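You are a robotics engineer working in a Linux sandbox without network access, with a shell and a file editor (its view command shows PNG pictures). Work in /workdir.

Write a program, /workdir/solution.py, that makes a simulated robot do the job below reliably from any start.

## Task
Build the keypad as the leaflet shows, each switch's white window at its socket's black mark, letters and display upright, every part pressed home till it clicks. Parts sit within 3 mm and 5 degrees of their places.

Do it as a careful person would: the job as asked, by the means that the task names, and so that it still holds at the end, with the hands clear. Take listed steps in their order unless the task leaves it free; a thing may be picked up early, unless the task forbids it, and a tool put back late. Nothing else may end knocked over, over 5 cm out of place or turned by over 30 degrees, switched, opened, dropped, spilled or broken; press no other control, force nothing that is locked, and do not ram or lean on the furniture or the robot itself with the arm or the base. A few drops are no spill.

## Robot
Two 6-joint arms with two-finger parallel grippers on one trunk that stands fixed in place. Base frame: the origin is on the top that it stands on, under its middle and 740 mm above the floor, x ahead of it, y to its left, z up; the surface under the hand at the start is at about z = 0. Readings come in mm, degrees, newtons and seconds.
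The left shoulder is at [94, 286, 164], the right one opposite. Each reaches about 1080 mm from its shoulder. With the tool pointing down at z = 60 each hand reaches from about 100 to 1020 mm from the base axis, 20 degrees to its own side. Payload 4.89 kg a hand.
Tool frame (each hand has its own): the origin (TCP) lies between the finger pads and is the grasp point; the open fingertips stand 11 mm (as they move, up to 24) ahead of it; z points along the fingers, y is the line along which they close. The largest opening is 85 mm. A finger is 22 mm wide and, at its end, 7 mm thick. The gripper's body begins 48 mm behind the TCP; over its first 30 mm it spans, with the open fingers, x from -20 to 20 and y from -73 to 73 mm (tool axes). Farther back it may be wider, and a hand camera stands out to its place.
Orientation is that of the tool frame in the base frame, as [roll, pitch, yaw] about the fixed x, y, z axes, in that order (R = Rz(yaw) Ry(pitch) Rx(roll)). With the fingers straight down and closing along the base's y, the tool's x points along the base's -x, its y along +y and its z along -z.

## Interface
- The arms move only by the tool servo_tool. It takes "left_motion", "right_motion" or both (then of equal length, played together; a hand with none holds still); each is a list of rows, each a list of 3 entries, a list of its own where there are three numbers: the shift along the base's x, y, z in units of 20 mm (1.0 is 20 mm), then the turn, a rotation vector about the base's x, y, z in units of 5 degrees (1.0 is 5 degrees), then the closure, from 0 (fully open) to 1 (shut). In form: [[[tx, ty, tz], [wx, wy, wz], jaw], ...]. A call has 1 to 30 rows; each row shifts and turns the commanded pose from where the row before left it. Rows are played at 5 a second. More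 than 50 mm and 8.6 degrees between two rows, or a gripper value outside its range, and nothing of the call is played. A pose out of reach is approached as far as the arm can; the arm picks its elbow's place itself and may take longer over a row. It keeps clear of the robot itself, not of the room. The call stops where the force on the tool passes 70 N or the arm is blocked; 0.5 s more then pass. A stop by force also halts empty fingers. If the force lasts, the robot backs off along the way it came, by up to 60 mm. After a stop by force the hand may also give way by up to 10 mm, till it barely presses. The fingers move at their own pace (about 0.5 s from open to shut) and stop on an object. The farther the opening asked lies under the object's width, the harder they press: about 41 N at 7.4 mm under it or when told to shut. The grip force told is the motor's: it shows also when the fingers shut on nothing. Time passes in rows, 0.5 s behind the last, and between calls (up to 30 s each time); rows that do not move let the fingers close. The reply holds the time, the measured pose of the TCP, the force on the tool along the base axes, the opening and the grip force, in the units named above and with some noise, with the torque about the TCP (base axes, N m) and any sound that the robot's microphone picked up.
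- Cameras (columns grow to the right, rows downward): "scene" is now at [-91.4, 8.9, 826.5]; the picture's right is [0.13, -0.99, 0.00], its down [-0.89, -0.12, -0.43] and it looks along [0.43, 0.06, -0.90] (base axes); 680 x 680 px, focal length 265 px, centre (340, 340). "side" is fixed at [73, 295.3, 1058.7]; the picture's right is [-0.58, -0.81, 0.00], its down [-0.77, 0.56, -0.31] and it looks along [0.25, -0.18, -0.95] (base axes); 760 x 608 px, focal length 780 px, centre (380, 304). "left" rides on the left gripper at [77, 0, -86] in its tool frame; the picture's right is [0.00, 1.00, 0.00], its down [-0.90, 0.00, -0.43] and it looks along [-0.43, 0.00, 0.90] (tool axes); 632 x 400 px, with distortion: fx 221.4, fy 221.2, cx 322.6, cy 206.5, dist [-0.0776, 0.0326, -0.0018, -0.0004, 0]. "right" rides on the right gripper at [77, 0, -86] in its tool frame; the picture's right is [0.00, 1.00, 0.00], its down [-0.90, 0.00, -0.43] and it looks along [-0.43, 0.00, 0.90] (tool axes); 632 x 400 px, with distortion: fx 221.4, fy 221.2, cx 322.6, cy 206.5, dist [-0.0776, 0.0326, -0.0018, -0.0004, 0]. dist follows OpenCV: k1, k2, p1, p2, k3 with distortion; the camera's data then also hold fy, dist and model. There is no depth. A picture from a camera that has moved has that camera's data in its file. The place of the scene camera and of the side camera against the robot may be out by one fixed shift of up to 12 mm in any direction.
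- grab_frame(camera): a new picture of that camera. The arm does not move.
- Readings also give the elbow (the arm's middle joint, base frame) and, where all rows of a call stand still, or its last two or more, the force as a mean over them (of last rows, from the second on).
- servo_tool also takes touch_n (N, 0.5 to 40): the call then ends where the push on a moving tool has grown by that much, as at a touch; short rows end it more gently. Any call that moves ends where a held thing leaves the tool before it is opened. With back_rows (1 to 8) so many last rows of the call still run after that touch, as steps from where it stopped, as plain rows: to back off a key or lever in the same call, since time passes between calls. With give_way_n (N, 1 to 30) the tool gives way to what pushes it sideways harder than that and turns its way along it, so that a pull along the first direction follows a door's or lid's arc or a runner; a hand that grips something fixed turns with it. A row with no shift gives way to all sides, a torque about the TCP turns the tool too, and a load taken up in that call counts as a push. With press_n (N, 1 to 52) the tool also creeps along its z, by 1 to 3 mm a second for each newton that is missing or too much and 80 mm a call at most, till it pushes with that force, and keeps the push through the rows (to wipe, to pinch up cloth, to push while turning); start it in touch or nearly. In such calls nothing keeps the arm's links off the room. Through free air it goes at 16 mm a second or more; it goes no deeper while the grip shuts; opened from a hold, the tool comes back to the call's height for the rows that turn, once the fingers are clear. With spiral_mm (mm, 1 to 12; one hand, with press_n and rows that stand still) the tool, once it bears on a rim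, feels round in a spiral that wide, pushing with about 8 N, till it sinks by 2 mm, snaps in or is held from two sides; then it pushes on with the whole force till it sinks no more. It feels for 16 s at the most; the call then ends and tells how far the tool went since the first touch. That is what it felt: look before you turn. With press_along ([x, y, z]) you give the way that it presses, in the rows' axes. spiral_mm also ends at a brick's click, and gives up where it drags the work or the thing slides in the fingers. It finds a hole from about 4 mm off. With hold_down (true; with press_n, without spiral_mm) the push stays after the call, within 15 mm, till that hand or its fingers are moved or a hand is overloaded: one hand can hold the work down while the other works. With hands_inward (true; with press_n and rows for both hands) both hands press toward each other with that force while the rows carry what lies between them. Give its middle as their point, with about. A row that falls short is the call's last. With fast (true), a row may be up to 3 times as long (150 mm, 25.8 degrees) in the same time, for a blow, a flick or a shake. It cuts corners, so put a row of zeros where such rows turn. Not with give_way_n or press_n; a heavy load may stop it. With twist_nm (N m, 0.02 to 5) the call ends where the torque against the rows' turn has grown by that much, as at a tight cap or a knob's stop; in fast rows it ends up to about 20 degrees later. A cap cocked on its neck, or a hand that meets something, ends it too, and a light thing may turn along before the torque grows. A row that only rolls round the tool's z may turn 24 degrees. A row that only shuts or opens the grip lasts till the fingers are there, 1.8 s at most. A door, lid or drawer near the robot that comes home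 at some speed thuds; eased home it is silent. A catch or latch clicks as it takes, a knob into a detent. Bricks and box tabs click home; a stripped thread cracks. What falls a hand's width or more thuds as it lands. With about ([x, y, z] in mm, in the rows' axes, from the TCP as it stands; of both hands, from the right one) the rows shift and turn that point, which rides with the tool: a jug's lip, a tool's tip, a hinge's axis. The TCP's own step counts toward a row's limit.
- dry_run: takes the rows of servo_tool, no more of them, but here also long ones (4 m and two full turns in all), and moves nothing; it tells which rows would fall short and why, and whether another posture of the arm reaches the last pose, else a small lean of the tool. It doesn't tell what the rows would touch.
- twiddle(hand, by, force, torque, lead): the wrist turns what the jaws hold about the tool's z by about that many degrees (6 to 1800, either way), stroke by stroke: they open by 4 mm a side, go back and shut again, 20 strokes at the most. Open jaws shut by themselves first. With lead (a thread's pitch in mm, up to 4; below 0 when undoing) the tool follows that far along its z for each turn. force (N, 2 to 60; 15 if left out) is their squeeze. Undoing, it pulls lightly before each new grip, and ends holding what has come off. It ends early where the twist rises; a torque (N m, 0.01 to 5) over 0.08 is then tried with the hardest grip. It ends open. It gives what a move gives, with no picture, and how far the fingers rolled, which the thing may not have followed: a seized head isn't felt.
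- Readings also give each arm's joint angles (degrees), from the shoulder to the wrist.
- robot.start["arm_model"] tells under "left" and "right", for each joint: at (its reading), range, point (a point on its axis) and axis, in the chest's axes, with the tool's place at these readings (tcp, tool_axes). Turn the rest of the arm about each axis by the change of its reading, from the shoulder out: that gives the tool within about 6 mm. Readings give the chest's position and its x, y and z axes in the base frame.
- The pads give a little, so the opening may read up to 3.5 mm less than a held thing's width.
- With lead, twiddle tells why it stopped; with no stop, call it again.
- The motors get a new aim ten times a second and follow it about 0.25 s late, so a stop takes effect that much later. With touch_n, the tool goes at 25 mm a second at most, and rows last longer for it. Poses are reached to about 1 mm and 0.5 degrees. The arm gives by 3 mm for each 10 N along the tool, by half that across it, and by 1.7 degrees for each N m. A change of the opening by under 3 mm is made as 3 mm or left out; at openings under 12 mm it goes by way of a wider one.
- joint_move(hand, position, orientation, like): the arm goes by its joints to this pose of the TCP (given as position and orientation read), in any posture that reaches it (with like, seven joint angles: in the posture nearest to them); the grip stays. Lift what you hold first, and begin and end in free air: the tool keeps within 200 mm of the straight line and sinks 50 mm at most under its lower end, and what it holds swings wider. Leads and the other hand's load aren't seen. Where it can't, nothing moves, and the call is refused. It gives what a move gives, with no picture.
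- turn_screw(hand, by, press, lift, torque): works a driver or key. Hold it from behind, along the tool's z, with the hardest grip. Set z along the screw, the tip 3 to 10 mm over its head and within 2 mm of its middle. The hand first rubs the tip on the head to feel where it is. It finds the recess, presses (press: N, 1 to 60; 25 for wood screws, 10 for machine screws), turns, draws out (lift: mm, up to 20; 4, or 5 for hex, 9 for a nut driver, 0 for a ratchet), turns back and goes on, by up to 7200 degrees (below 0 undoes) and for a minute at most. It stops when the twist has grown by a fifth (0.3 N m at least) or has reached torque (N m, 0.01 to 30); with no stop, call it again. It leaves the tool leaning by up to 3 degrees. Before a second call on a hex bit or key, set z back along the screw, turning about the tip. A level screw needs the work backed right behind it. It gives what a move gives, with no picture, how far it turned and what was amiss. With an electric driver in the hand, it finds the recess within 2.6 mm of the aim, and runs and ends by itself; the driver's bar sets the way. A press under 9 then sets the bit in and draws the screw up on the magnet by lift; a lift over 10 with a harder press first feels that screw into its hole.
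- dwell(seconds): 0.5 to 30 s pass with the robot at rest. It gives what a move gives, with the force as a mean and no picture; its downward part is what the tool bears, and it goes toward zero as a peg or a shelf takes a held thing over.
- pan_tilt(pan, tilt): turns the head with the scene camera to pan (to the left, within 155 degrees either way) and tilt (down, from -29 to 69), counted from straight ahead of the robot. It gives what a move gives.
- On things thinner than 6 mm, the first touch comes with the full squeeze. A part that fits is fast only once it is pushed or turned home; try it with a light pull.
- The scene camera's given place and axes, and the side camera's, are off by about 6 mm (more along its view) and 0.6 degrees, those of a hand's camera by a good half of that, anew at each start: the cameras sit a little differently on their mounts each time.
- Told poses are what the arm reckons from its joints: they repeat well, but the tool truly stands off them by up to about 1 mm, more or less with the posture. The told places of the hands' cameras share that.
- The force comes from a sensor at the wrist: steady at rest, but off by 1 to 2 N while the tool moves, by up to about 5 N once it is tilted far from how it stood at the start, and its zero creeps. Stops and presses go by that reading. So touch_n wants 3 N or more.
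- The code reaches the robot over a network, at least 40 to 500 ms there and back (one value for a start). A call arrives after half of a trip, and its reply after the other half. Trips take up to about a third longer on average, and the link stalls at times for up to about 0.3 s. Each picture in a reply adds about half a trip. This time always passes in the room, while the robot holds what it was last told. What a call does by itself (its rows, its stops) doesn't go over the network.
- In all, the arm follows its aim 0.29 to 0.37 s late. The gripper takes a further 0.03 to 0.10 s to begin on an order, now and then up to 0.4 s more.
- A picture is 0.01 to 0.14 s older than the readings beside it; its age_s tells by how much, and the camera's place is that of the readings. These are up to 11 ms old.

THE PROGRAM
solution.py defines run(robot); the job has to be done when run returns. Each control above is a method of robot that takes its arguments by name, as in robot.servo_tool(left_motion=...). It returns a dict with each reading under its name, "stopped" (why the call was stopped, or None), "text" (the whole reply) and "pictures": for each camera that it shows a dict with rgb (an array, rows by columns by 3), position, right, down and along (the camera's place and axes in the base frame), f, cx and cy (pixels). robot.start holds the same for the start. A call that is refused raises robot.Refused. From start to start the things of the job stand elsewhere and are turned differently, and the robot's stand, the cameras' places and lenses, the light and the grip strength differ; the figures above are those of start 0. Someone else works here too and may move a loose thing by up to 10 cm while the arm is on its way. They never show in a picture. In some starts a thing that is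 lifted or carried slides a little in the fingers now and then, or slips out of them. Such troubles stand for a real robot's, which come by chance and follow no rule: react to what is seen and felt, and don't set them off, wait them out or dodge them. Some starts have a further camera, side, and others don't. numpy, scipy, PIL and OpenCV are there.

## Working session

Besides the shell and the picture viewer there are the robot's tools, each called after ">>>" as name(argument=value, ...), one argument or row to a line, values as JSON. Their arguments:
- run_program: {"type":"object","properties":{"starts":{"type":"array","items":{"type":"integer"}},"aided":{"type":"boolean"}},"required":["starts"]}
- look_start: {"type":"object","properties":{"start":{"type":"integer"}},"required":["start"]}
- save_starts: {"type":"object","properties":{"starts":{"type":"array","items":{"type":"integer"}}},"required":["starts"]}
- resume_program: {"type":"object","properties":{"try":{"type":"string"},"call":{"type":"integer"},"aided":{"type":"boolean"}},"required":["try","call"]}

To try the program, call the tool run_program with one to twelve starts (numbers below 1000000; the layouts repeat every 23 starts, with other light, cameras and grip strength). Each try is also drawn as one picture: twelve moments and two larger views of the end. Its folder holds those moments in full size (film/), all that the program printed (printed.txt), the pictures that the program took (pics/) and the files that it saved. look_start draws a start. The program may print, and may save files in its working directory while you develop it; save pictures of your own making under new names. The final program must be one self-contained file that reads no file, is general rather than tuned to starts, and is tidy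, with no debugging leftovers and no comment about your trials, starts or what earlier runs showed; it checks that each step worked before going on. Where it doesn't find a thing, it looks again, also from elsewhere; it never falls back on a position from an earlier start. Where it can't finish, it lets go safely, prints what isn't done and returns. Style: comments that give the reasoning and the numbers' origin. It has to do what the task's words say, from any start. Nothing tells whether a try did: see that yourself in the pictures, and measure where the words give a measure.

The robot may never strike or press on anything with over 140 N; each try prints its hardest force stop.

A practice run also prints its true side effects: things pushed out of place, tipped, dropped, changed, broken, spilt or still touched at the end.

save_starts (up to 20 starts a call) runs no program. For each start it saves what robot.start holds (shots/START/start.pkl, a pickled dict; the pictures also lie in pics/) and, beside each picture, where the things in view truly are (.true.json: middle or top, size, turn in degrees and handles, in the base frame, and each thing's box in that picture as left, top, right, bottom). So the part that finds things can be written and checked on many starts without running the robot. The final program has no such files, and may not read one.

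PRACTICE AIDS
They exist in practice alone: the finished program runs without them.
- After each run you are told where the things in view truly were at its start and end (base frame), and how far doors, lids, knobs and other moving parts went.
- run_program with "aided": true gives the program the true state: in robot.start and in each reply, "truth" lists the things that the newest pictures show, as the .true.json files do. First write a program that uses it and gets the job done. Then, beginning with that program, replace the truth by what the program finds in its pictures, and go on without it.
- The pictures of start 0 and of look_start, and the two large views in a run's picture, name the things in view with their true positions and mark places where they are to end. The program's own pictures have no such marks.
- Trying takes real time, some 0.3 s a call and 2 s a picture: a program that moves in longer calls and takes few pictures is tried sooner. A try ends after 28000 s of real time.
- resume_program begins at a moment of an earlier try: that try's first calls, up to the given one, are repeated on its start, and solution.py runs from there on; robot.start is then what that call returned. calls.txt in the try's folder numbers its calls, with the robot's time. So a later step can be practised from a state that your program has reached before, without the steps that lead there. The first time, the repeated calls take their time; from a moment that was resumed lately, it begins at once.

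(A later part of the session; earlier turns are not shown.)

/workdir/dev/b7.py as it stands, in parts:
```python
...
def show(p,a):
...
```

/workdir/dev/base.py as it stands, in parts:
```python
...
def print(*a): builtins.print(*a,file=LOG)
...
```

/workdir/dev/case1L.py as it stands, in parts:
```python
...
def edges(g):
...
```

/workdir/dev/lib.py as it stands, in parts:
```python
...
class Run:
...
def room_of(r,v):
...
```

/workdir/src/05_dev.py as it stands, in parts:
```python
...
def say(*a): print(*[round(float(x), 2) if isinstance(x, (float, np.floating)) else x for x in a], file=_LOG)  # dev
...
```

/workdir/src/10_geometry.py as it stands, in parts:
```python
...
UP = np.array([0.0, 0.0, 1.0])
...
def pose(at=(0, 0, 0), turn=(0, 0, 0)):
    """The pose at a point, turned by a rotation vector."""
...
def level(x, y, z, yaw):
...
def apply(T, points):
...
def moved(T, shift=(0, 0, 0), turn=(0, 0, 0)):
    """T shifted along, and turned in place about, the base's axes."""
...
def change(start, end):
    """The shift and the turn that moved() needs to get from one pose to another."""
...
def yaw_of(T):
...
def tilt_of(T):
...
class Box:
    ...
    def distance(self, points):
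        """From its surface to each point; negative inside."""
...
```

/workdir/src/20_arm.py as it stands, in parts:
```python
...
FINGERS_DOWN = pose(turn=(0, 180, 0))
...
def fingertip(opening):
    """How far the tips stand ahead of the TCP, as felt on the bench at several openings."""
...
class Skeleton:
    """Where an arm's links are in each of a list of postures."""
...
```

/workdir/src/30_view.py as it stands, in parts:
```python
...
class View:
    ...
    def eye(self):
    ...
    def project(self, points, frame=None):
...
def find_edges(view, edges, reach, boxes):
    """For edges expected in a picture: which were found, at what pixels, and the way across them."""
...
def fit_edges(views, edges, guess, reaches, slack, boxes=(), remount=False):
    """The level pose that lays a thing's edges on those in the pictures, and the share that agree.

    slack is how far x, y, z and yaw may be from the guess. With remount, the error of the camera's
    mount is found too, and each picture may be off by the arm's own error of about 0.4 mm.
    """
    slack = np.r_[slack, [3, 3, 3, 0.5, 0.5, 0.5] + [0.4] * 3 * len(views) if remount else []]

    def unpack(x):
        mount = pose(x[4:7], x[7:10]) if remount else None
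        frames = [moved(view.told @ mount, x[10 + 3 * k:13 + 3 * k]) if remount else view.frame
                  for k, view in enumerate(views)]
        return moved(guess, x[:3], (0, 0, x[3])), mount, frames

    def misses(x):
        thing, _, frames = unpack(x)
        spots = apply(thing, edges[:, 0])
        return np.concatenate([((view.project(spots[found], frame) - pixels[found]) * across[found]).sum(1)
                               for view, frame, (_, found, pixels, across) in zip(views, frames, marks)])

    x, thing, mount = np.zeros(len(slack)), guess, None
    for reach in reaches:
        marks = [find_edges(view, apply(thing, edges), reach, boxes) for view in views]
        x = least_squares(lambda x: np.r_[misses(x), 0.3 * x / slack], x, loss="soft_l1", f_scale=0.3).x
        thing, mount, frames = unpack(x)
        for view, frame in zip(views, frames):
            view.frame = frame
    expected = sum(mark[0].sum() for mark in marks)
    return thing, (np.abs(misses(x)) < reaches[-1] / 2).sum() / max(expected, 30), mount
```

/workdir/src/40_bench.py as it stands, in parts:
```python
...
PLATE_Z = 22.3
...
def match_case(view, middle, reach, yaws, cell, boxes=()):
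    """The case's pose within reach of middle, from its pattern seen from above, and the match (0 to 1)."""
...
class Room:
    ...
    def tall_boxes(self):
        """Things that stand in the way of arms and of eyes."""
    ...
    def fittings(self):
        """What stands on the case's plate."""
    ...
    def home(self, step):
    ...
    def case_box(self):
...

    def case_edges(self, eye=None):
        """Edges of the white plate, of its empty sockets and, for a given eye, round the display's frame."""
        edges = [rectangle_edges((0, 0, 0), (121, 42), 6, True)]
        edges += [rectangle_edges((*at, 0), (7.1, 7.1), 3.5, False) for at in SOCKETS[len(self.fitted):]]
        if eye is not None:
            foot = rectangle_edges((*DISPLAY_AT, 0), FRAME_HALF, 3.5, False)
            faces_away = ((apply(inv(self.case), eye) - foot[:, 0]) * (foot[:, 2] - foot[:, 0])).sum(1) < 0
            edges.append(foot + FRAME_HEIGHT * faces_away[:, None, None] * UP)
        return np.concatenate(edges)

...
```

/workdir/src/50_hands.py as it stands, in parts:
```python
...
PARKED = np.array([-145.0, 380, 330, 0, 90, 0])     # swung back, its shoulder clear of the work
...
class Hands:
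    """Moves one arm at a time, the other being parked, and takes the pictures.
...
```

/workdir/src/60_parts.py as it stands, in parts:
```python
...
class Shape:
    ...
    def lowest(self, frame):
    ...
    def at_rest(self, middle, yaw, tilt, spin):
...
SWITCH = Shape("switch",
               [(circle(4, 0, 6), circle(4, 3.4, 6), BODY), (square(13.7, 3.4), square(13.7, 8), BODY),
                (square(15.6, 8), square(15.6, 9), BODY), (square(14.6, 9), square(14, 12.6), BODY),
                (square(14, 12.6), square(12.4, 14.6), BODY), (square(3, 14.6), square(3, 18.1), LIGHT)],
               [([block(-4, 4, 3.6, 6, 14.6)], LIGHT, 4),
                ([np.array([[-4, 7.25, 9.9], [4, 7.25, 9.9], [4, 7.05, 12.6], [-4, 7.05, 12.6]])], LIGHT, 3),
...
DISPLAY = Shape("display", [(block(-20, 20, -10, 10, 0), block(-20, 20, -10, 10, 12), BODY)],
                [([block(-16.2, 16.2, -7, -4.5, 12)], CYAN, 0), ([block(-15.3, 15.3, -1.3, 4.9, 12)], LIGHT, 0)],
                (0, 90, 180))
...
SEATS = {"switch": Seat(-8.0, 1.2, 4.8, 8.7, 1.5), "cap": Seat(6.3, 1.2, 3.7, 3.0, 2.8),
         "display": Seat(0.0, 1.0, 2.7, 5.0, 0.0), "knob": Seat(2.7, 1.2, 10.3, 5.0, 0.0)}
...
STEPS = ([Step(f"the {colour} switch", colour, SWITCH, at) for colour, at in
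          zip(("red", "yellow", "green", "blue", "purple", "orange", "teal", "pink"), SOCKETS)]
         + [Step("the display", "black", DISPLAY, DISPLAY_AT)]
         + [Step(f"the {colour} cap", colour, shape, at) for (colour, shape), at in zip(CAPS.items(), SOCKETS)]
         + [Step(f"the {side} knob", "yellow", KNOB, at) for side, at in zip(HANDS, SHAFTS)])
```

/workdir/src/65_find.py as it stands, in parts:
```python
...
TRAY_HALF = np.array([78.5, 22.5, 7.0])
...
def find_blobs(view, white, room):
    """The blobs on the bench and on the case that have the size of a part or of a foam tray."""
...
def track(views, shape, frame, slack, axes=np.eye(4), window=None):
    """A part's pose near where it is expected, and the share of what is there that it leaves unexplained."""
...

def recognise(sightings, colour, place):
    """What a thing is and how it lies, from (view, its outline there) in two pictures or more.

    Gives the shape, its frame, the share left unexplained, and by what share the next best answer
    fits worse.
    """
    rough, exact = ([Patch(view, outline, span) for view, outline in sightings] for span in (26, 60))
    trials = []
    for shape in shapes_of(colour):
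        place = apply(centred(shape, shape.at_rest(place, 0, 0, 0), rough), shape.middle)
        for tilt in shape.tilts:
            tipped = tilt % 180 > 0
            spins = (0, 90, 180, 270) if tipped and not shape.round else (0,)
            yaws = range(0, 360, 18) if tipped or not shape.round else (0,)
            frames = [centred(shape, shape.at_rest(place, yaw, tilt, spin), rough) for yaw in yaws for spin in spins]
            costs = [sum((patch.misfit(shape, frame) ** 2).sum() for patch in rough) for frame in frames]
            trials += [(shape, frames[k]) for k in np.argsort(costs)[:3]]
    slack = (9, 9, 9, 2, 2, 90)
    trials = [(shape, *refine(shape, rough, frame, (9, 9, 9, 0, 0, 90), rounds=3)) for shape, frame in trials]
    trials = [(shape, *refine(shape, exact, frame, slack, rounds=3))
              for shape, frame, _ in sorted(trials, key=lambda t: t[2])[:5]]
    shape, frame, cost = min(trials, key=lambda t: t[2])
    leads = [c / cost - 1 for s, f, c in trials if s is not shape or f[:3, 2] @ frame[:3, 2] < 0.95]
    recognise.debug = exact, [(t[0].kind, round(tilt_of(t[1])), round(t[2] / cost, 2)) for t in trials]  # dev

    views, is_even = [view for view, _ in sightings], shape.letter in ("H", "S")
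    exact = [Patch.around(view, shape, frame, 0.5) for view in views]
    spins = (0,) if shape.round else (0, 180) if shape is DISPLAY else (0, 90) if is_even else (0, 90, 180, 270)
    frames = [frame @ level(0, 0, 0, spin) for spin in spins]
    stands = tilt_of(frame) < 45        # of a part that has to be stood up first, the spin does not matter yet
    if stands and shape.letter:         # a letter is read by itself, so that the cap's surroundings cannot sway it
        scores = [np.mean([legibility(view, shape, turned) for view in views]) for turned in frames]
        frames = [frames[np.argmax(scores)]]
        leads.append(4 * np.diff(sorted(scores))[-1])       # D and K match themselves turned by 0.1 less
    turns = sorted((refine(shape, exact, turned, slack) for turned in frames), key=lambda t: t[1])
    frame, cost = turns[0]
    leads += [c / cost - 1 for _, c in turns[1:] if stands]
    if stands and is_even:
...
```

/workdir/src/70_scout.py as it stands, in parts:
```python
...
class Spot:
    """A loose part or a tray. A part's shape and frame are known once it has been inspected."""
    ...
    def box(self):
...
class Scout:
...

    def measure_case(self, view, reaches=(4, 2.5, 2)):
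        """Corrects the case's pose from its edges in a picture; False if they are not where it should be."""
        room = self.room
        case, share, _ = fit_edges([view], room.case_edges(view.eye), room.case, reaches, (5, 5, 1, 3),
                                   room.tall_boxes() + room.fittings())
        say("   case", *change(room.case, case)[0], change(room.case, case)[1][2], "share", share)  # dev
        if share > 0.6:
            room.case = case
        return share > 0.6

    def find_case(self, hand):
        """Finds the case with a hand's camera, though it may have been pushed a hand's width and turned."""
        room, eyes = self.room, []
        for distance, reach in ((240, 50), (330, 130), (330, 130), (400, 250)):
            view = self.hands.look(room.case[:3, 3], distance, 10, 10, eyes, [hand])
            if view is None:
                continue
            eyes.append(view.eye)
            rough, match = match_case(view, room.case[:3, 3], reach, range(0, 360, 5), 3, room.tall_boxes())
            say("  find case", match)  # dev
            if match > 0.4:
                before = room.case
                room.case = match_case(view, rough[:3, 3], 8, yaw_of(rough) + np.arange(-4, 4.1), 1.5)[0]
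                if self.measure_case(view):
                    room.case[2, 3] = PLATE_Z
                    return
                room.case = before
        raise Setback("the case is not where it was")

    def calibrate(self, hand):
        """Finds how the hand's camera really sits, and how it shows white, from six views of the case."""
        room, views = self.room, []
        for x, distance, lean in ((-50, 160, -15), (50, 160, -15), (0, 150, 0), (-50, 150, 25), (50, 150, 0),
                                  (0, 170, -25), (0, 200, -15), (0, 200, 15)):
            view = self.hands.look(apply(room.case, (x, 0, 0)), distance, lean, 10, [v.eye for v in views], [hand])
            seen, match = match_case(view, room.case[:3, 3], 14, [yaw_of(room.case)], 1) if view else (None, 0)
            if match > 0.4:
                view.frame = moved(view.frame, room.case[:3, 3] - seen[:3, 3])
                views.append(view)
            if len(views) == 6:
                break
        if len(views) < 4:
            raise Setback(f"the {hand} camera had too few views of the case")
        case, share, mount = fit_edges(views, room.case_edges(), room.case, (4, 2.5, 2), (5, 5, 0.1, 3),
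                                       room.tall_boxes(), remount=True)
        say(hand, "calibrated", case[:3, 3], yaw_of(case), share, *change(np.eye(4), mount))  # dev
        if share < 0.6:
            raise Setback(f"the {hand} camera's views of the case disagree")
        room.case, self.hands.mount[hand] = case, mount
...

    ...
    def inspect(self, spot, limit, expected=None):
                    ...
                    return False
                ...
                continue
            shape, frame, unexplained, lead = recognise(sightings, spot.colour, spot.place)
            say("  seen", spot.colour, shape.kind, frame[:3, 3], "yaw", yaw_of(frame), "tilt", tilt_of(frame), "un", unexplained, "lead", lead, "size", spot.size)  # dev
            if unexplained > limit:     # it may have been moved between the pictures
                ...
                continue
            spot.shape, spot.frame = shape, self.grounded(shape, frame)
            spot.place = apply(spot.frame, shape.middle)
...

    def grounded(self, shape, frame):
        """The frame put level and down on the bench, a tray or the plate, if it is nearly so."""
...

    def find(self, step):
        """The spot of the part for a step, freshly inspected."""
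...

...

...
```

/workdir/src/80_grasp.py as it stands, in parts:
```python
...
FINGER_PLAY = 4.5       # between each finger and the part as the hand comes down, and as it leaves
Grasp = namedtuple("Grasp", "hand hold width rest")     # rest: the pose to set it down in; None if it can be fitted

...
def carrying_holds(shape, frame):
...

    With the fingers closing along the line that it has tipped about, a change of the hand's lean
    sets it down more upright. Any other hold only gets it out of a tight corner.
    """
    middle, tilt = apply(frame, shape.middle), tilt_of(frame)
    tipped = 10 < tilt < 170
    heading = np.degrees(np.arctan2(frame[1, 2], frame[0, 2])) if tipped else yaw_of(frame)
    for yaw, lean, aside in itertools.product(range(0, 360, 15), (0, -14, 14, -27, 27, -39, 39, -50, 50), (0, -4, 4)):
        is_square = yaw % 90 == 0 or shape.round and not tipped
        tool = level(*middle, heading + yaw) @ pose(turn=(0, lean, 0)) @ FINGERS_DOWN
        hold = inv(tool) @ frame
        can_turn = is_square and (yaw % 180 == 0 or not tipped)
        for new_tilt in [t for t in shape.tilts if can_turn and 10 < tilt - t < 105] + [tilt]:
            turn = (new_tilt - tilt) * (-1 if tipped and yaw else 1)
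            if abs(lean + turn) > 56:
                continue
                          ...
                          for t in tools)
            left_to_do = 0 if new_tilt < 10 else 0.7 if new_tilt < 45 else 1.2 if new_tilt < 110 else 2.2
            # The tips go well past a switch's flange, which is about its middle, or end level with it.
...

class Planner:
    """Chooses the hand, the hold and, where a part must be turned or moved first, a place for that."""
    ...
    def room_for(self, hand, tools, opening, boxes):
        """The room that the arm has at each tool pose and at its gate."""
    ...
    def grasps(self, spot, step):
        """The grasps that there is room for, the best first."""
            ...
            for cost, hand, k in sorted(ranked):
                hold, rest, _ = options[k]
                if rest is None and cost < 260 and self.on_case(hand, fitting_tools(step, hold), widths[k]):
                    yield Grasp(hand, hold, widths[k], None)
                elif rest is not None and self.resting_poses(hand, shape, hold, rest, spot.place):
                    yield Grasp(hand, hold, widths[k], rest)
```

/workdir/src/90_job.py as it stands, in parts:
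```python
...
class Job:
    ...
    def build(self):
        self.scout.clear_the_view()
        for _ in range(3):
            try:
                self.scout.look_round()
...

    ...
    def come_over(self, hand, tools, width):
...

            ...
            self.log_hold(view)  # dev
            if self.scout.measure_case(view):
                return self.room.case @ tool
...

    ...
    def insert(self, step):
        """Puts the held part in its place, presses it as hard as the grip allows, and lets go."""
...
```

View /workdir/tmp/a.png

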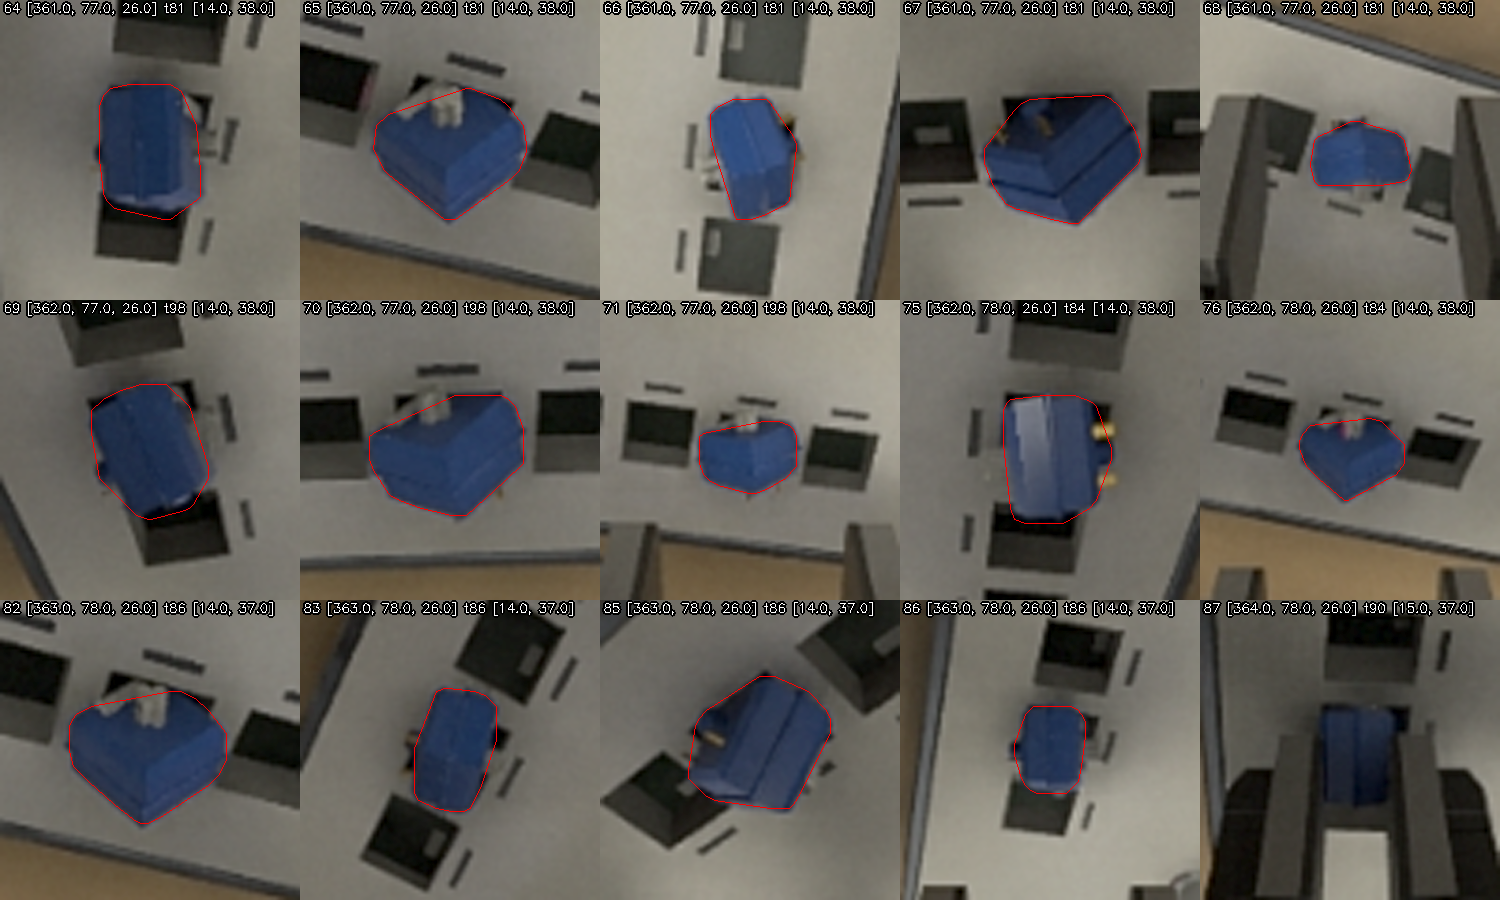

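```bash
cd /workdir
for f in runs/023_*/log.txt; do awk '/^== /{k=$4; if($3=="display")k="display"} /  grasp /{r=$NF} /^  width/{if(r=="None") printf "%s:%s ", substr(k,1,1), $2}' $f; done | tr ' ' '\n' | sort | uniq -c | awk '{printf "%s x%s, ", $2, $1}'; echo; a=$(grep -n "== the pink switch" runs/023_start116/log.txt | head -1 | cut -d: -f1); sed -n ${a},$((a+24))p runs/023_start116/log.txt | cut -c1-170;  a=$(grep -n "== the yellow switch" runs/023_start134/log.txt | head -1 | cut -d: -f1); sed -n ${a},$((a+34))p runs/023_start134/log.txt | cut -c1-170
```

```text
c:15.7 x1, c:16.6 x2, c:16.7 x1, c:16.8 x18, c:16.9 x2, c:17.1 x23, c:17.2 x16, c:17.3 x25, d:19.8 x1, d:19.9 x2, d:20.0 x4, d:20.1 x1, d:20.2 x1, d:40.0 x2, k:21.1 x3, k:21.2 x2, k:21.6 x5, k:21.8 x1, k:22.0 x3, k:22.1 x6, s:13.9 x1, s:14.3 x16, s:14.4 x61, s:14.5 x16, 
== the pink switch t 1227.9
  pic 124 left call 685
  pic 125 left call 689
   gone pink [366.3 410.4   9. ]
  pic 126 left call 693
  pic 127 left call 697
  seen pink switch [342.7 469.1   9. ] yaw -146.27 tilt 97.28 un 0.11 lead 1.25 size 18.53
  grasp left [-38. 241.  28.  -0.  90.   1.] width 15.78 rest 77.0
  pic 128 left call 702
  pre [ 0.  -0.1  0. ] [ 0. -0.  1.] un 0.09
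  at [ 0.4  0.8 -0.5] [-0.1 -0.2  0. ] [ 0.8 -0.7  1. ]
  width 15.6 50.8 [ 0.8 -0.6  1.2]
  pic 129 left call 710
  hold [0.2 0.  0. ] 15.6 un 0.03
  pic 130 left call 713
  hold [ 0.  0. -0.] 15.6 un 0.03
  pic 131 left call 718
  hold [ 0. -0.  0.] 15.6 un 0.05
  down [-0.4  0.1 -0. ] [-0.  -0.1 -0.1] [ 0.1 -1.   2.6] stopped in row 11 (left hand): the force on the tool changed by as much as was asked; the commanded pose now lie
== the pink switch t 1302.4
  pic 132 left call 726
  pic 133 left call 730
  seen pink switch [232.8 170.1   6.4] yaw -34.76 tilt 76.83 un 0.11 lead 0.57 size 18.89
  grasp left [ 29. 260.  30.  -0.  90.  -3.] width 15.8 rest 32.0
  pic 134 left call 735
== the yellow switch t 397.7
  pic 51 left call 225
  pic 52 left call 229
  seen yellow switch [326.5 186.7   2.1] yaw 82.98 tilt 10.41 un 0.12 lead 0.6 size 18.64
  grasp left [   8.  485.   26.   49.   76. -168.] width 19.64 rest 0.0
  pic 53 left call 234
  pre [-2.9 -0.7  0. ] [-0.   0.   2.7] un 0.15
SETBACK something is in the fingers' way
== the yellow switch t 445.1
  pic 54 left call 239
  pic 55 left call 243
  seen yellow switch [329.7 185.9  -0.1] yaw 80.04 tilt 1.02 un 0.03 lead 2.11 size 18.2
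  grasp left [  19.  335.   29.    0.   90. -171.] width 15.6 rest 0.0
  pic 56 left call 248
  pre [-3.1  0.4  0. ] [0.  0.  4.2] un 0.16
SETBACK a finger met something
== the yellow switch t 473.8
  pic 57 left call 255
  pic 58 left call 259
  seen yellow switch [329.8 186.1  -0.3] yaw 80.13 tilt 1.62 un 0.03 lead 2.44 size 18.06
  grasp left [ 19. 335.  29.  -0.  90.   9.] width 15.6 rest 0.0
  pic 59 left call 264
  pre [-0.1  0.2  0. ] [0.  0.  6.2] un 0.06
  at [ 0.2 -0.4 -0.3] [-0.2  0.1  0.4] [-0.3  0.   0.5]
  width 15.7 42.5 [-0.5  0.2  0.3]
  pic 60 left call 271
  hold [ 0.3 -0.   0. ] 15.7 un 0.1
  pic 61 left call 274
  hold [ 1. -0.  0.] 15.7 un 0.05
  pic 62 left call 278
  hold [ 0.8 -0.   0. ] 15.7 un 0.07
  down [0.3 0.2 0.1] [-0.1  0.1  0.2] [0.4 0.7 0.5] stopped in row 11 (left hand): the force on the tool changed by as much as was asked; the commanded pose now lies on t
== the yellow switch t 525.9
  pic 63 left call 286
  pic 64 left call 290
```

```bash
cd /workdir/dev; python crops.py 45 023_start134:53,56,59,60,61
```

```text
(no output)
```

View /workdir/tmp/a.png

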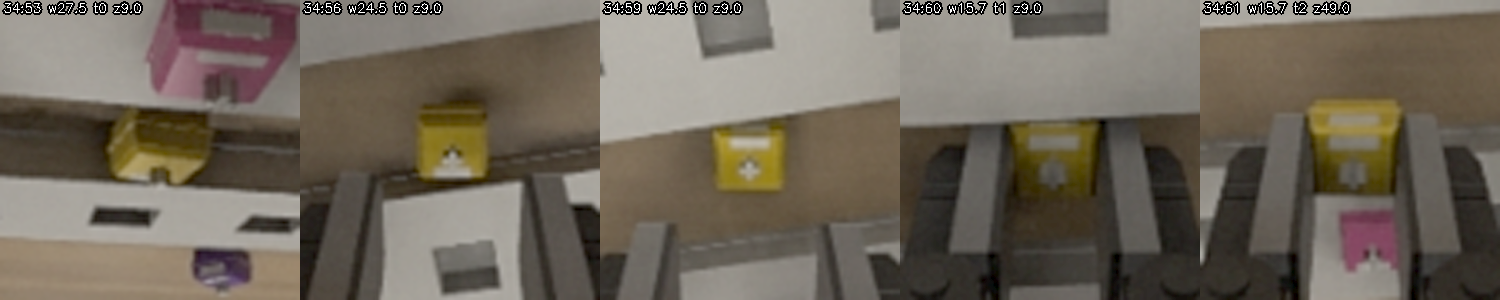

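```bash
cd /workdir; python - <<'E'
import glob,numpy as np
R=[]
for f in glob.glob('runs/02[13]_*/log.txt'):
    on=False
    for l in open(f):
        if l.startswith('=='): on=True
        if on and l.startswith('   case '):
            w=l.split(); R.append((np.hypot(float(w[1]),float(w[2])),abs(float(w[3])),abs(float(w[4])),float(w[6]),f[5:17]))
A=np.array([r[:4] for r in R]); print(len(A)); print(np.percentile(A,[1,10,50,90,97,99],axis=0).round(2))
print([r for r in R if r[0]>2 or r[2]>.8 or r[3]<.75])
E
grep -h calibrated runs/02[013]_*/log.txt | awk '{print $(NF-6), $(NF-7), $(NF-8)}' | head -0; grep -h calibrated runs/02[013]_*/log.txt | sed 's/\[[^]]*\]//g' | awk '{print $4}' | sort | uniq -c
```

```text
463
[[0.06 0.   0.   0.83]
 [0.15 0.03 0.01 0.93]
 [0.43 0.21 0.06 0.99]
 [1.08 0.57 0.26 1.  ]
 [1.64 0.73 0.44 1.  ]
 [2.15 0.91 0.67 1.  ]]
[(np.float64(2.1284031572989175), 0.16, 0.08, 1.0, '023_start128'), (np.float64(1.0829589096544707), 0.2, 0.95, 0.69, '023_start137'), (np.float64(2.8556785533389433), 0.69, 0.7, 0.82, '023_start127'), (np.float64(2.265855246921127), 1.02, 0.1, 1.0, '021_start71/'), (np.float64(2.7960329039551732), 0.28, 0.03, 0.99, '021_start71/'), (np.float64(1.7772450590731712), 0.21, 1.04, 0.65, '021_start71/'), (np.float64(2.4695141222515815), 0.16, 0.2, 0.99, '021_start98/'), (np.float64(1.0522357150372725), 0.43, 0.81, 0.99, '021_start79/'), (np.float64(2.131009150613859), 8.67, 1.87, 0.28, '021_start79/'), (np.float64(2.190091322296858), 0.01, 0.01, 0.99, '021_start79/')]
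      1 0.64
      2 0.85
      1 0.86
      1 0.91
      1 0.95
      1 0.96
      1 0.97
      3 0.98
     36 0.99
     17 1.0
```

```bash
cd /workdir; grep calibrated runs/02[013]_*/log.txt | grep -E " 0\.(64|85|86|91|95) \[" | cut -c1-200; grep -h calibrated runs/023_start13[45]/log.txt; sed -n 1,24p runs/023_start133/log.txt | cut -c1-150
```

```text
runs/020_start71/log.txt:right calibrated [338.9  49.4  21.9] -89.95 0.85 [ -3.7  -0.3 -10.9] [-0.2 -0.1 -0.1]
runs/021_start71/log.txt:right calibrated [338.9  49.6  22.3] -89.93 0.85 [ -3.6  -0.2 -11.5] [-0.2 -0.1 -0.2]
runs/023_start116/log.txt:left calibrated [344.9  13.8  22.3] 92.63 0.95 [-2.4 -0.3 -9.7] [0.2 0.2 0.2]
runs/023_start127/log.txt:right calibrated [217.8 -99.7  22.3] 100.75 0.86 [  1.9  -0.4 -10.3] [-0.2  0.  -0.3]
runs/023_start133/log.txt:left calibrated [176.7 115.7  22.3] 85.9 0.64 [-2.8  3.7  5. ] [ 0.   0.5 -0.4]
runs/023_start135/log.txt:right calibrated [338.9  49.4  22.3] -90.11 0.91 [-1.1  3.8 -3.8] [-0.1 -0.2 -0.1]
left calibrated [247.7 -67.7  22.3] 179.4 0.99 [ 0.5  0.8 -0.8] [ 0.1  0.2 -0. ]
right calibrated [247.4 -68.6  22.3] 179.6 0.97 [ 1.   3.4 -1.6] [-0.3 -0.  -0.2]
left calibrated [337.9  50.   22.3] -89.71 0.99 [-1.4 -4.3  1.7] [ 0.1  0.3 -0.2]
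right calibrated [338.9  49.4  22.3] -90.11 0.91 [-1.1  3.8 -3.8] [-0.1 -0.2 -0.1]
  pic 0 scene call 12
head [ -70. -710.  795.  855.] [544.  24.] [216.3  98.7] 85.0 0.88
  pic 1 left call 15
  find case 0.8
   case 0.87 0.49 4.63 -0.39 share 0.99
  pic 2 left call 18
  pic 3 left call 21
  pic 4 left call 24
  pic 5 left call 28
  pic 6 left call 31
  pic 7 left call 34
  pic 8 left call 37
  pic 9 left call 40
left calibrated [176.7 115.7  22.3] 85.9 0.64 [-2.8  3.7  5. ] [ 0.   0.5 -0.4]
  pic 10 left call 43
  pic 11 left call 46
  pic 12 left call 49
  pic 13 left call 52
  pic 14 left call 55
   gone orange [502.8 315.3   9. ]
  pic 15 left call 58
  pic 16 left call 61
  pic 17 right call 67
  find case 0.89
```

```bash
cd /workdir/dev; cat > t6.py <<'E'
from lib import *
import re,time
for name,hand in (('023_start127','right'),('023_start135','right'),('023_start116','left'),('023_start133','left'),('021_start71','right')):
    r=Run(name); L=open(r.dir+'/log.txt').read().splitlines()
    k=[i for i,l in enumerate(L) if l.startswith(hand+' calibrated')][0]; idx=[]
    while L[k-1].startswith('  pic'): k-=1; idx.insert(0,int(L[k].split()[1]))
    for reaches in ((4,2.5,2),(4,4,2.5,2),(6,4,2.5,2)):
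        views=[]
        for i in idx:
            v=r[i]; v.frame=v.told.copy(); room=room_of(r,v)
            seen,match=match_case(v,room.case[:3,3],14,[yaw_of(room.case)],1)
            if match>.4: v.frame=moved(v.frame,room.case[:3,3]-seen[:3,3]); views.append(v)
        case,share,mount=fit_edges(views,room.case_edges(),room.case,reaches,(5,5,.1,3),room.tall_boxes(),remount=True)
        per=[]
        for v in views:
            ex,fo,px,ac=find_edges(v,apply(case,room.case_edges()),2,room.tall_boxes())
            per.append(round(float((fo&(np.abs(((v.project(apply(case,room.case_edges()[:,0]))-px)*ac).sum(1))<1)).sum()/ex.sum()),2))
        print(name,reaches,len(views),case[:3,3],round(float(share),2),*change(np.eye(4),mount),per)
E
python t6.py
```

```text
023_start127 (4, 2.5, 2) 6 [217.82 -99.75  22.3 ] 0.86 [  1.93  -0.42 -10.28] [-0.19  0.04 -0.28] [0.61, 1.0, 1.0, 0.61, 1.0, 0.96]
023_start127 (4, 4, 2.5, 2) 6 [218.7  -99.43  22.28] 0.99 [  1.75  -0.6  -11.16] [-0.06 -0.03 -0.24] [1.0, 1.0, 1.0, 1.0, 1.0, 0.96]
023_start127 (6, 4, 2.5, 2) 6 [218.7  -99.43  22.28] 0.99 [  1.75  -0.6  -11.16] [-0.06 -0.03 -0.24] [1.0, 1.0, 1.0, 1.0, 1.0, 0.96]
023_start135 (4, 2.5, 2) 6 [338.94  49.41  22.26] 0.91 [-1.09  3.76 -3.79] [-0.14 -0.17 -0.1 ] [1.0, 1.0, 1.0, 0.97, 0.55, 0.97]
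023_start135 (4, 4, 2.5, 2) 6 [338.8   49.5   22.27] 0.99 [-1.08  3.9  -4.03] [-0.09 -0.16 -0.08] [1.0, 1.0, 1.0, 0.97, 1.0, 0.97]
023_start135 (6, 4, 2.5, 2) 6 [338.8   49.5   22.27] 0.99 [-1.08  3.9  -4.03] [-0.09 -0.16 -0.08] [1.0, 1.0, 1.0, 0.97, 1.0, 0.97]
023_start116 (4, 2.5, 2) 6 [344.94  13.81  22.29] 0.95 [-2.37 -0.34 -9.66] [0.18 0.2  0.22] [0.59, 1.0, 1.0, 1.0, 1.0, 1.0]
023_start116 (4, 4, 2.5, 2) 6 [345.1   13.95  22.29] 1.0 [-2.31 -0.44 -9.83] [0.18 0.2  0.13] [1.0, 1.0, 1.0, 1.0, 1.0, 1.0]
023_start116 (6, 4, 2.5, 2) 6 [345.1   13.95  22.29] 1.0 [-2.31 -0.44 -9.83] [0.18 0.2  0.13] [1.0, 1.0, 1.0, 1.0, 1.0, 1.0]
023_start133 (4, 2.5, 2) 5 [176.7  115.71  22.31] 0.64 [-2.78  3.65  4.99] [ 0.04  0.5  -0.41] [0.78, 0.75, 0.51, 0.46, 0.73]
023_start133 (4, 4, 2.5, 2) 5 [176.   116.46  22.31] 0.65 [-2.33  4.59  5.51] [ 0.09  0.41 -0.32] [0.78, 0.76, 0.53, 0.47, 0.73]
023_start133 (6, 4, 2.5, 2) 5 [175.62 117.13  22.31] 0.69 [-2.02  5.03  6.11] [ 0.07  0.36 -0.26] [0.78, 0.75, 0.73, 0.46, 0.73]
021_start71 (4, 2.5, 2) 6 [338.86  49.56  22.29] 0.85 [ -3.63  -0.16 -11.48] [-0.2  -0.08 -0.17] [1.0, 1.0, 0.54, 0.98, 0.58, 1.0]
021_start71 (4, 4, 2.5, 2) 6 [338.02  50.16  22.29] 0.92 [ -3.3   -0.31 -12.4 ] [-0.12 -0.04 -0.11] [1.0, 1.0, 0.53, 0.98, 1.0, 1.0]
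021_start71 (6, 4, 2.5, 2) 6 [337.77  50.2   22.27] 1.0 [ -3.26  -0.38 -12.59] [-0.1  -0.01 -0.12] [1.0, 1.0, 1.0, 0.98, 1.0, 1.0]
```

```bash
cd /workdir; cat dev/t2.py; python - <<'E'
import re
def sub(f,a,b):
    s=open(f).read(); assert s.count(a)==1,(f,a,s.count(a)); open(f,'w').write(s.replace(a,b))
sub('src/30_view.py','''    expected = sum(mark[0].sum() for mark in marks)
    return thing, (np.abs(misses(x)) < reaches[-1] / 2).sum() / max(expected, 30), mount
''','''    # Long sides agree even with a thing that has slid along them, so the few crosswise edges are
    # counted apart. Half of these will do: a frame's side seen at a graze often does not show.
    is_crosswise = np.abs(edges[:, 1, 1] - edges[:, 0, 1]) > 0.05
    expected, found = (np.concatenate([is_crosswise[mark[k]] for mark in marks]) for k in (0, 1))
    agreeing = found[np.abs(misses(x)) < reaches[-1] / 2]
    return thing, min(len(agreeing) / max(len(expected), 30), 2 * agreeing.sum() / max(expected.sum(), 8)), mount
''')
sub('src/70_scout.py','''    def measure_case(self, view, reaches=(4, 2.5, 2)):
        """Corrects the case's pose from its edges in a picture; False if they are not where it should be."""
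        room = self.room
        case, share, _ = fit_edges([view], room.case_edges(view.eye), room.case, reaches, (5, 5, 1, 3),
                                   room.tall_boxes() + room.fittings())
        say("   case", *change(room.case, case)[0], change(room.case, case)[1][2], "share", share)  # dev
        if share > 0.6:
            room.case = case
        return share > 0.6
''','''    def measure_case(self, view, least):
        """Corrects the case's pose from its edges in a picture, if at least that share of them is where it should be."""
        room = self.room
        case, share, _ = fit_edges([view], room.case_edges(view.eye), room.case, (4, 4, 2.5, 2), (5, 5, 1, 3),
                                   room.tall_boxes() + room.fittings())
        say("   case", *change(room.case, case)[0], change(room.case, case)[1][2], "share", share)  # dev
        if share > least:
            room.case = case
        return share > least
''')
sub('src/70_scout.py','if self.measure_case(view):','if self.measure_case(view, 0.6):')
sub('src/70_scout.py','room.case, (4, 2.5, 2), (5, 5, 0.1, 3),','room.case, (6, 4, 4, 2.5, 2), (5, 5, 0.1, 3),')
sub('src/70_scout.py','        if share < 0.6:\n','        if share < 0.87:        # nearly all agree, unless the case was moved meanwhile\n')
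sub('src/90_job.py','''        for _ in range(3):
            within_reach =''','''        for least in (0.8, 0.5, 0.5):       # once the case has been found anew, fewer edges will do
            within_reach =''')
sub('src/90_job.py','self.scout.measure_case(view):','self.scout.measure_case(view, least):')
E
```

```text
from lib import *
r=Run('021_start82')
L=open(r.dir+'/log.txt').read().split('\n')
i=[int(l.split()[1]) for l in L[104:108] if l.strip().startswith('pic')]; print(i)
v=r[i[-1]]; room=room_of(r,v); room.doubt=4
class FR: pass
fr=FR(); T=v.tool
fr.start={'left_position':T[:3,3],'left_orientation':Rotation.from_matrix(T[:3,:3]).as_euler('xyz',degrees=True),'left_grip_width':30,'right_grip_width':30}
h=Hands(fr,room); h.active='left'; P=Planner(h)
n,F=[(n,F) for k,n,F in r.d['dbg'] if k>i[-1]][0]
print(n,F,tilt_of(F))
for hold,rest,cost in sorted(carrying_holds(SWITCH,F),key=lambda t:t[2])[:14]:
    tool=F@inv(hold); print(round(cost),round(tilt_of(rest)),posture_of('left',tool).round(),P.room_for('left',[tool],width_in(SWITCH,hold)+9,room.boxes()),P.room_for('left',[rest@inv(hold)],width_in(SWITCH,hold)+9,[]),len(P.resting_poses('left',SWITCH,hold,rest,F[:3,3])))
for t in v.truth: print(t['name'],t['centre'],t.get('size'),t.get('foot_top_z'))
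```

```bash
cd /workdir; cat > dev/ed.py <<'E'
def sub(f,a,b):
    f='/workdir/src/'+f; s=open(f).read(); assert s.count(a)==1,(f,a,s.count(a)); open(f,'w').write(s.replace(a,b))
E
cd dev; python - <<'E'
from ed import sub
sub('65_find.py','''def recognise(sightings, colour, place):
    """What a thing is and how it lies, from (view, its outline there) in two pictures or more.

    Gives the shape,''','''def hovering(shape, frame, floors):
    """How far a part is over the nearest of the heights that it may be lying at."""
    return min((shape.lowest(frame) - floor for floor in floors), key=abs)


def recognise(sightings, colour, place, floors):
    """What a thing is and how it lies, from (view, its outline there) in two pictures or more.

    Gives the shape,''')
sub('65_find.py','''        for tilt in shape.tilts:
            tipped = tilt % 180 > 0
            spins = (0, 90, 180, 270) if tipped and not shape.round else (0,)
''','''        rests = [(tilt, (0, 90, 180, 270) if tilt % 180 and not shape.round else (0,)) for tilt in shape.tilts]
        if shape is SWITCH and len(floors) > 1:     # a hole can hold it corner down, or on its head
            rests += [(90, (45, 135, 225, 315)), (180, (0,))]
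        for tilt, spins in rests:
            tipped = tilt % 180 > 0
''')
sub('65_find.py','''    views, is_even = [view for view, _ in sightings], shape.letter in ("H", "S")
''','''    views, is_even = [view for view, _ in sightings], shape.letter in ("H", "S")
    if abs(over := hovering(shape, frame, floors)) > 1.5:       # an outline may lack a flank that mirrors the wood
        frame = min((track(views, shape, start, slack) for start in (frame, moved(frame, -over * UP))),
                    key=lambda t: t[1])[0]
''')
sub('70_scout.py','''            shape, frame, unexplained, lead = recognise(sightings, spot.colour, spot.place)
''','''            floors = room.floors_at(spot.place)
            shape, frame, unexplained, lead = recognise(sightings, spot.colour, spot.place, floors)
''')
sub('70_scout.py','''shape, self.grounded(shape, frame)''','''shape, grounded(shape, frame, floors)''')
s=open('/workdir/src/70_scout.py').read()
a=s.index('    def grounded('); b=s.index('    def find(self, step)')
open('/workdir/src/70_scout.py','w').write(s[:a]+s[b:])
sub('65_find.py','''def recognise(sightings''','''def grounded(shape, frame, floors):
    """The frame put level and down on its floor, if it is nearly so."""
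    if tilt_of(frame) < 8:
        frame = shape.at_rest(apply(frame, shape.middle), yaw_of(frame), 0, 0)
    over = hovering(shape, frame, floors)
    return moved(frame, -over * UP) if abs(over) < (2 if len(floors) > 1 else 4) else frame


def recognise(sightings''')
sub('40_bench.py','''    def case_edges(''','''    def floors_at(self, place):
        """The heights that a part there may be lying at: the bench's, a tray's or its holes', the plate's."""
        floors = [0.0]
        if any(spot.colour == "tray" and spot.box().distance(place) < 14 for spot in self.spots):
            floors += [2 * TRAY_HALF[2], 2 * TRAY_HALF[2] + SEATS["switch"].home]
        return floors + [PLATE_Z] * bool(self.case_box().distance(place) < 15)

    def case_edges(''')
E
cat > t7.py <<'E'
from lib import *
import sys,time
def rec(name,idx,colour,m,floors,mount=None):
    r=Run(name); S_=[]
    for i in idx:
        v=r[i]
        if mount is not None: v.frame=v.told@mount
        room=room_of(r,v); bl=[b for b in find_blobs(v,r.d['white'][v.hand],room) if norm(b.place-m)<25]
        if bl: S_.append((v,bl[0].hull)); place=bl[0].place
        if len(S_)>1:
            t=time.time(); sh,F,un,lead=recognise(S_,colour,place,floors)
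            print(name,i,sh.kind,apply(F,sh.middle),'yaw %.0f tilt %.0f'%(yaw_of(F),tilt_of(F)),'up',F[2,:3],'un %.2f lead %.2f t %.1f'%(un,lead,time.time()-t))
if __name__=='__main__':
    M=pose((1.75,-.6,-11.16),(-.06,-.03,-.24))
    rec('023_start127',(111,112,113,114),'white',np.array([375,-399,6]),[0])
    rec('023_start127',(171,172),'white',np.array([403,-271,6]),[0])
    rec('023_start127',(171,172),'white',np.array([403,-271,6]),[0],M)
    for idx in ((64,65,66,67),(69,70),(72,73,74,75),(77,78,79,80),(81,82,83,84)): rec('023_start116',idx,'blue',np.array([362,77,26]),[0,22.3])
E
python t7.py
```

```text
023_start127 112 cap [ 374.44 -398.76    7.98] yaw 179 tilt 11 up [-0.15  0.13  0.98] un 0.24 lead 0.00 t 1.9
023_start127 113 cap [ 375.39 -399.39    6.91] yaw 179 tilt 1 up [0.01 0.01 1.  ] un 0.04 lead 0.24 t 2.5
023_start127 114 cap [ 375.04 -399.52    6.65] yaw 178 tilt 1 up [0.02 0.01 1.  ] un 0.05 lead 1.00 t 2.2
023_start127 172 cap [ 403.89 -271.57    6.89] yaw -99 tilt 179 up [-0.02  0.   -1.  ] un 0.02 lead 0.04 t 1.3
023_start127 172 cap [ 403.87 -271.2     5.76] yaw 171 tilt 179 up [-0.    0.02 -1.  ] un 0.02 lead 0.02 t 1.1
023_start116 65 switch [360.02  75.93  25.66] yaw 127 tilt 77 up [-0.65 -0.73  0.22] un 0.11 lead 0.19 t 4.1
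023_start116 66 switch [360.8   76.39  24.79] yaw 119 tilt 91 up [-0.66 -0.75 -0.01] un 0.11 lead 0.12 t 5.8
023_start116 67 switch [360.28  76.07  25.56] yaw 126 tilt 78 up [-0.65 -0.73  0.21] un 0.09 lead 0.20 t 7.6
023_start116 70 switch [361.38  76.06  25.54] yaw -70 tilt 88 up [-0.66 -0.75  0.04] un 0.10 lead 1.58 t 3.8
023_start116 73 switch [361.08  76.91  25.3 ] yaw 110 tilt 83 up [-0.64 -0.76  0.13] un 0.10 lead 0.16 t 4.0
023_start116 74 switch [361.69  77.31  24.86] yaw 108 tilt 90 up [-0.62 -0.78 -0.  ] un 0.11 lead 0.05 t 6.1
023_start116 75 switch [361.82  77.36  24.92] yaw 107 tilt 91 up [-0.59 -0.81 -0.02] un 0.13 lead 0.12 t 8.7
023_start116 78 switch [362.78  77.42  35.32] yaw -60 tilt 81 up [0.64 0.76 0.16] un 0.13 lead 0.01 t 4.7
023_start116 79 switch [361.98  76.61  25.41] yaw 122 tilt 78 up [-0.69 -0.69  0.21] un 0.14 lead 0.75 t 6.1
023_start116 80 switch [362.24  76.74  25.35] yaw 113 tilt 83 up [-0.68 -0.72  0.12] un 0.14 lead 1.07 t 7.3
023_start116 82 switch [361.83  76.91  26.12] yaw 98 tilt 83 up [ 0.73 -0.68  0.12] un 0.12 lead 1.35 t 4.7
023_start116 83 switch [361.83  77.05  26.25] yaw 98 tilt 83 up [ 0.73 -0.67  0.12] un 0.15 lead 1.18 t 6.1
023_start116 84 switch [362.09  77.02  25.96] yaw 114 tilt 83 up [-0.69 -0.72  0.13] un 0.12 lead 1.52 t 7.0
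```

```bash
cd /workdir/dev; python - <<'E'
from ed import sub
sub('65_find.py','''    if abs(over := hovering(shape, frame, floors)) > 1.5:       # an outline may lack a flank that mirrors the wood
''','''    over = hovering(shape, frame, floors)
    if abs(over) > 1.5 and PLATE_Z not in floors:       # an outline may lack a flank that mirrors the wood
''')
sub('80_grasp.py','''    With the fingers closing along the line that it has tipped about, a change of the hand's lean
    sets it down more upright. Any other hold only gets it out of a tight corner.
    """''','''    With the fingers closing along the line that it has tipped about, a change of the hand's lean
    sets it down more upright. Any other hold only gets it out of a tight corner. A flat part is
    let go 20 degrees early and falls onto its face, since fingers that lean more would miss it.
    """
    early = 0 if shape is SWITCH else 20''')
sub('80_grasp.py','''(0, -14, 14, -27, 27, -39, 39, -50, 50), (0, -4, 4)):
        is_square = yaw % 90 == 0 or shape.round and not tipped
        tool = level(*middle, heading + yaw) @ pose(turn=(0, lean, 0)) @ FINGERS_DOWN
        hold = inv(tool) @ frame
        can_turn = is_square and (yaw % 180 == 0 or not tipped)
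        for new_tilt in [t for t in shape.tilts if can_turn and 10 < tilt - t < 105] + [tilt]:
            turn = (new_tilt - tilt) * (-1 if tipped and yaw else 1)
''','''LEANS, (0, -4, 4, -8, 8)):
        tool = level(*middle, heading + yaw) @ pose(turn=(0, lean, 0)) @ FINGERS_DOWN
        hold = inv(tool) @ frame
        is_square = np.abs(hold[1, :3]).max() > 0.97 or shape.round and abs(hold[1, 2]) < 0.2
        can_turn = is_square and (yaw % 180 == 0 or not tipped)
        for new_tilt in [t + early for t in shape.tilts if can_turn and 10 + early < tilt - t < 105] + [tilt]:
            turn = (new_tilt - tilt) * (-1 if tipped and yaw else 1)
''')
sub('80_grasp.py','''left_to_do = 0 if new_tilt < 10 else 0.7 if new_tilt < 45 else 1.2 if new_tilt < 110 else 2.2''','''left_to_do = 0 if new_tilt < 25 else 0.7 if new_tilt < 45 else 1.2 if new_tilt < 125 else 2.2''')
sub('80_grasp.py','''Grasp = namedtuple''','''LEANS = (0, -14, 14, -27, 27, -39, 39, -50, 50)
Grasp = namedtuple''')
sub('80_grasp.py','''                hold, rest, _ = options[k]
                if rest is None''','''                hold, rest, _ = options[k]
                if self.room_for(hand, [tools[k]], widths[k], boxes)[0] < 0:
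                    continue        # the fingers would close on a neighbour as well
                if rest is None''')
E
python t7.py 2>&1 | grep " 78 "
cat > t8.py <<'E'
from lib import *
import time
r=Run('023_start127'); v=r[172]; room=room_of(r,v); room.doubt=4
class FR: pass
fr=FR(); T=v.tool
fr.start={'right_position':T[:3,3],'right_orientation':Rotation.from_matrix(T[:3,:3]).as_euler('xyz',degrees=True),'left_grip_width':30,'right_grip_width':30}
P0=Skeleton('left',PARKED).tools[0]
fr.start.update(left_position=P0[:3,3],left_orientation=Rotation.from_matrix(P0[:3,:3]).as_euler('xyz',degrees=True))
h=Hands(fr,room); h.active='right'; P=Planner(h)
def show(name,step,F,n=2):
    sp=Spot(step.colour,apply(F,step.shape.middle),step.shape); sp.frame=F; t=time.time(); out=[]
    for g in itertools.islice(P.grasps(sp,step),n):
        tool=F@inv(g.hold); m=apply(g.hold,step.shape.middle)
        out.append(f"{g.hand[0]} lean {180-tilt_of(tool):.0f} w{g.width:.1f} aside {m[0]:.0f} depth {fingertip(g.width)-m[2]:.1f} ->{None if g.rest is None else round(tilt_of(g.rest))}")
    print(name,out,'%.1fs'%(time.time()-t))
def lying(shape,x,y,yaw,tilt,spin=0):
    F=shape.at_rest((x,y,0),yaw,tilt,spin); return moved(F,-shape.lowest(F)*UP)
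if __name__=='__main__':
    W=STEPS[10]
    for d in (4,-2,-5):
        room.doubt=d; show(f'leaflet {d}',W,lying(W.shape,403,-271,171,180))
    room.doubt=4
    for st in (W,STEPS[8],STEPS[17],STEPS[0]):
        for tilt in st.shape.tilts[1:]:
            for spin in ((0,90) if st.shape is DISPLAY else (0,)):
                show(f'{st.shape.kind} {tilt} {spin}',st,lying(st.shape,420,-480,40,tilt,spin))
    H=room.home(W)
    for spin in (0,90,180): show(f'own place {spin}',W,H@level(0,0,1,spin))
    room.fitted=STEPS[:3]
    show('diamond',STEPS[3],SWITCH.at_rest(apply(room.case,(62,-19,4)),yaw_of(room.case)+90,88,45))
    show('head',STEPS[3],SWITCH.at_rest(apply(room.case,(62,-19,2.3)),yaw_of(room.case)+90,180,0))
    for spin in (0,90,180): show(f'own place {spin}',STEPS[3],room.home(STEPS[3])@level(0,0,1.2,spin))
E
python t8.py
```

```text
023_start116 78 switch [363.37  77.62  24.09] yaw 114 tilt 92 up [-0.68 -0.73 -0.04] un 0.10 lead 0.01 t 2.9
leaflet 4 ['r lean 14 w22.0 aside 8 depth -0.6 ->180', 'r lean 14 w22.0 aside -8 depth -0.6 ->180'] 4.1s
leaflet -2 ['r lean 14 w18.0 aside 4 depth 0.4 ->120', 'r lean 14 w18.0 aside 4 depth 0.4 ->120'] 4.4s
leaflet -5 ['r lean 27 w18.0 aside 0 depth -1.1 ->120', 'r lean 14 w18.0 aside 4 depth 0.4 ->120'] 3.2s
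cap 100 0 ['r lean 39 w18.0 aside -0 depth -0.7 ->20', 'r lean 39 w18.0 aside 0 depth -0.7 ->20'] 3.9s
cap 180 0 ['r lean 50 w18.0 aside -8 depth 2.7 ->120', 'r lean 50 w18.0 aside -8 depth 2.7 ->120'] 3.5s
display 90 0 ['r lean 39 w20.0 aside -0 depth 4.5 ->20', 'r lean 39 w20.0 aside -0 depth 4.5 ->20'] 7.2s
display 90 90 ['r lean 39 w40.0 aside -0 depth 1.4 ->20', 'r lean 39 w40.0 aside -0 depth 1.4 ->20'] 5.7s
display 180 0 ['r lean 39 w20.0 aside -8 depth 2.7 ->110', 'r lean 27 w20.0 aside -8 depth 3.0 ->110'] 4.3s
display 180 90 ['r lean 39 w20.0 aside -8 depth 2.7 ->110', 'r lean 27 w20.0 aside -8 depth 3.0 ->110'] 3.0s
knob 90 0 ['r lean 50 w21.8 aside 4 depth 4.4 ->20', 'r lean 50 w21.8 aside -4 depth 4.4 ->20'] 5.6s
knob 180 0 ['r lean 50 w21.8 aside -8 depth 4.4 ->110', 'r lean 50 w21.8 aside -8 depth 4.4 ->110'] 6.0s
switch 32 0 ['r lean 32 w15.6 aside -2 depth 0.4 ->None', 'r lean 32 w15.6 aside 2 depth 0.4 ->None'] 0.0s
switch 77 0 ['r lean 50 w15.6 aside 4 depth 0.3 ->0', 'r lean 50 w15.6 aside -4 depth 0.3 ->0'] 3.9s
switch 101 0 ['r lean 14 w15.6 aside -4 depth 1.8 ->32', 'r lean 27 w15.6 aside 0 depth -0.8 ->32'] 5.4s
switch 144 0 ['r lean 39 w15.6 aside 8 depth 4.3 ->101', 'r lean 39 w15.6 aside -8 depth 4.3 ->101'] 5.7s
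own place 0 ['r lean 0 w18.0 aside -3 depth 3.1 ->None', 'r lean 0 w18.0 aside 3 depth 3.1 ->None'] 0.1s
own place 90 ['r lean 0 w18.0 aside 4 depth 4.1 ->0', 'r lean 0 w18.0 aside -4 depth 4.1 ->0'] 3.7s
own place 180 ['r lean 0 w18.0 aside -4 depth 4.1 ->0', 'r lean 0 w18.0 aside 4 depth 4.1 ->0'] 4.0s
diamond ['r lean 0 w18.3 aside -0 depth 0.4 ->88', 'r lean 0 w18.3 aside 0 depth 0.4 ->88'] 4.0s
head ['r lean 0 w15.6 aside 0 depth 0.2 ->144', 'r lean 0 w15.6 aside 0 depth 0.2 ->144'] 4.6s
own place 0 [] 4.4s
own place 90 [] 3.8s
own place 180 [] 3.5s
```

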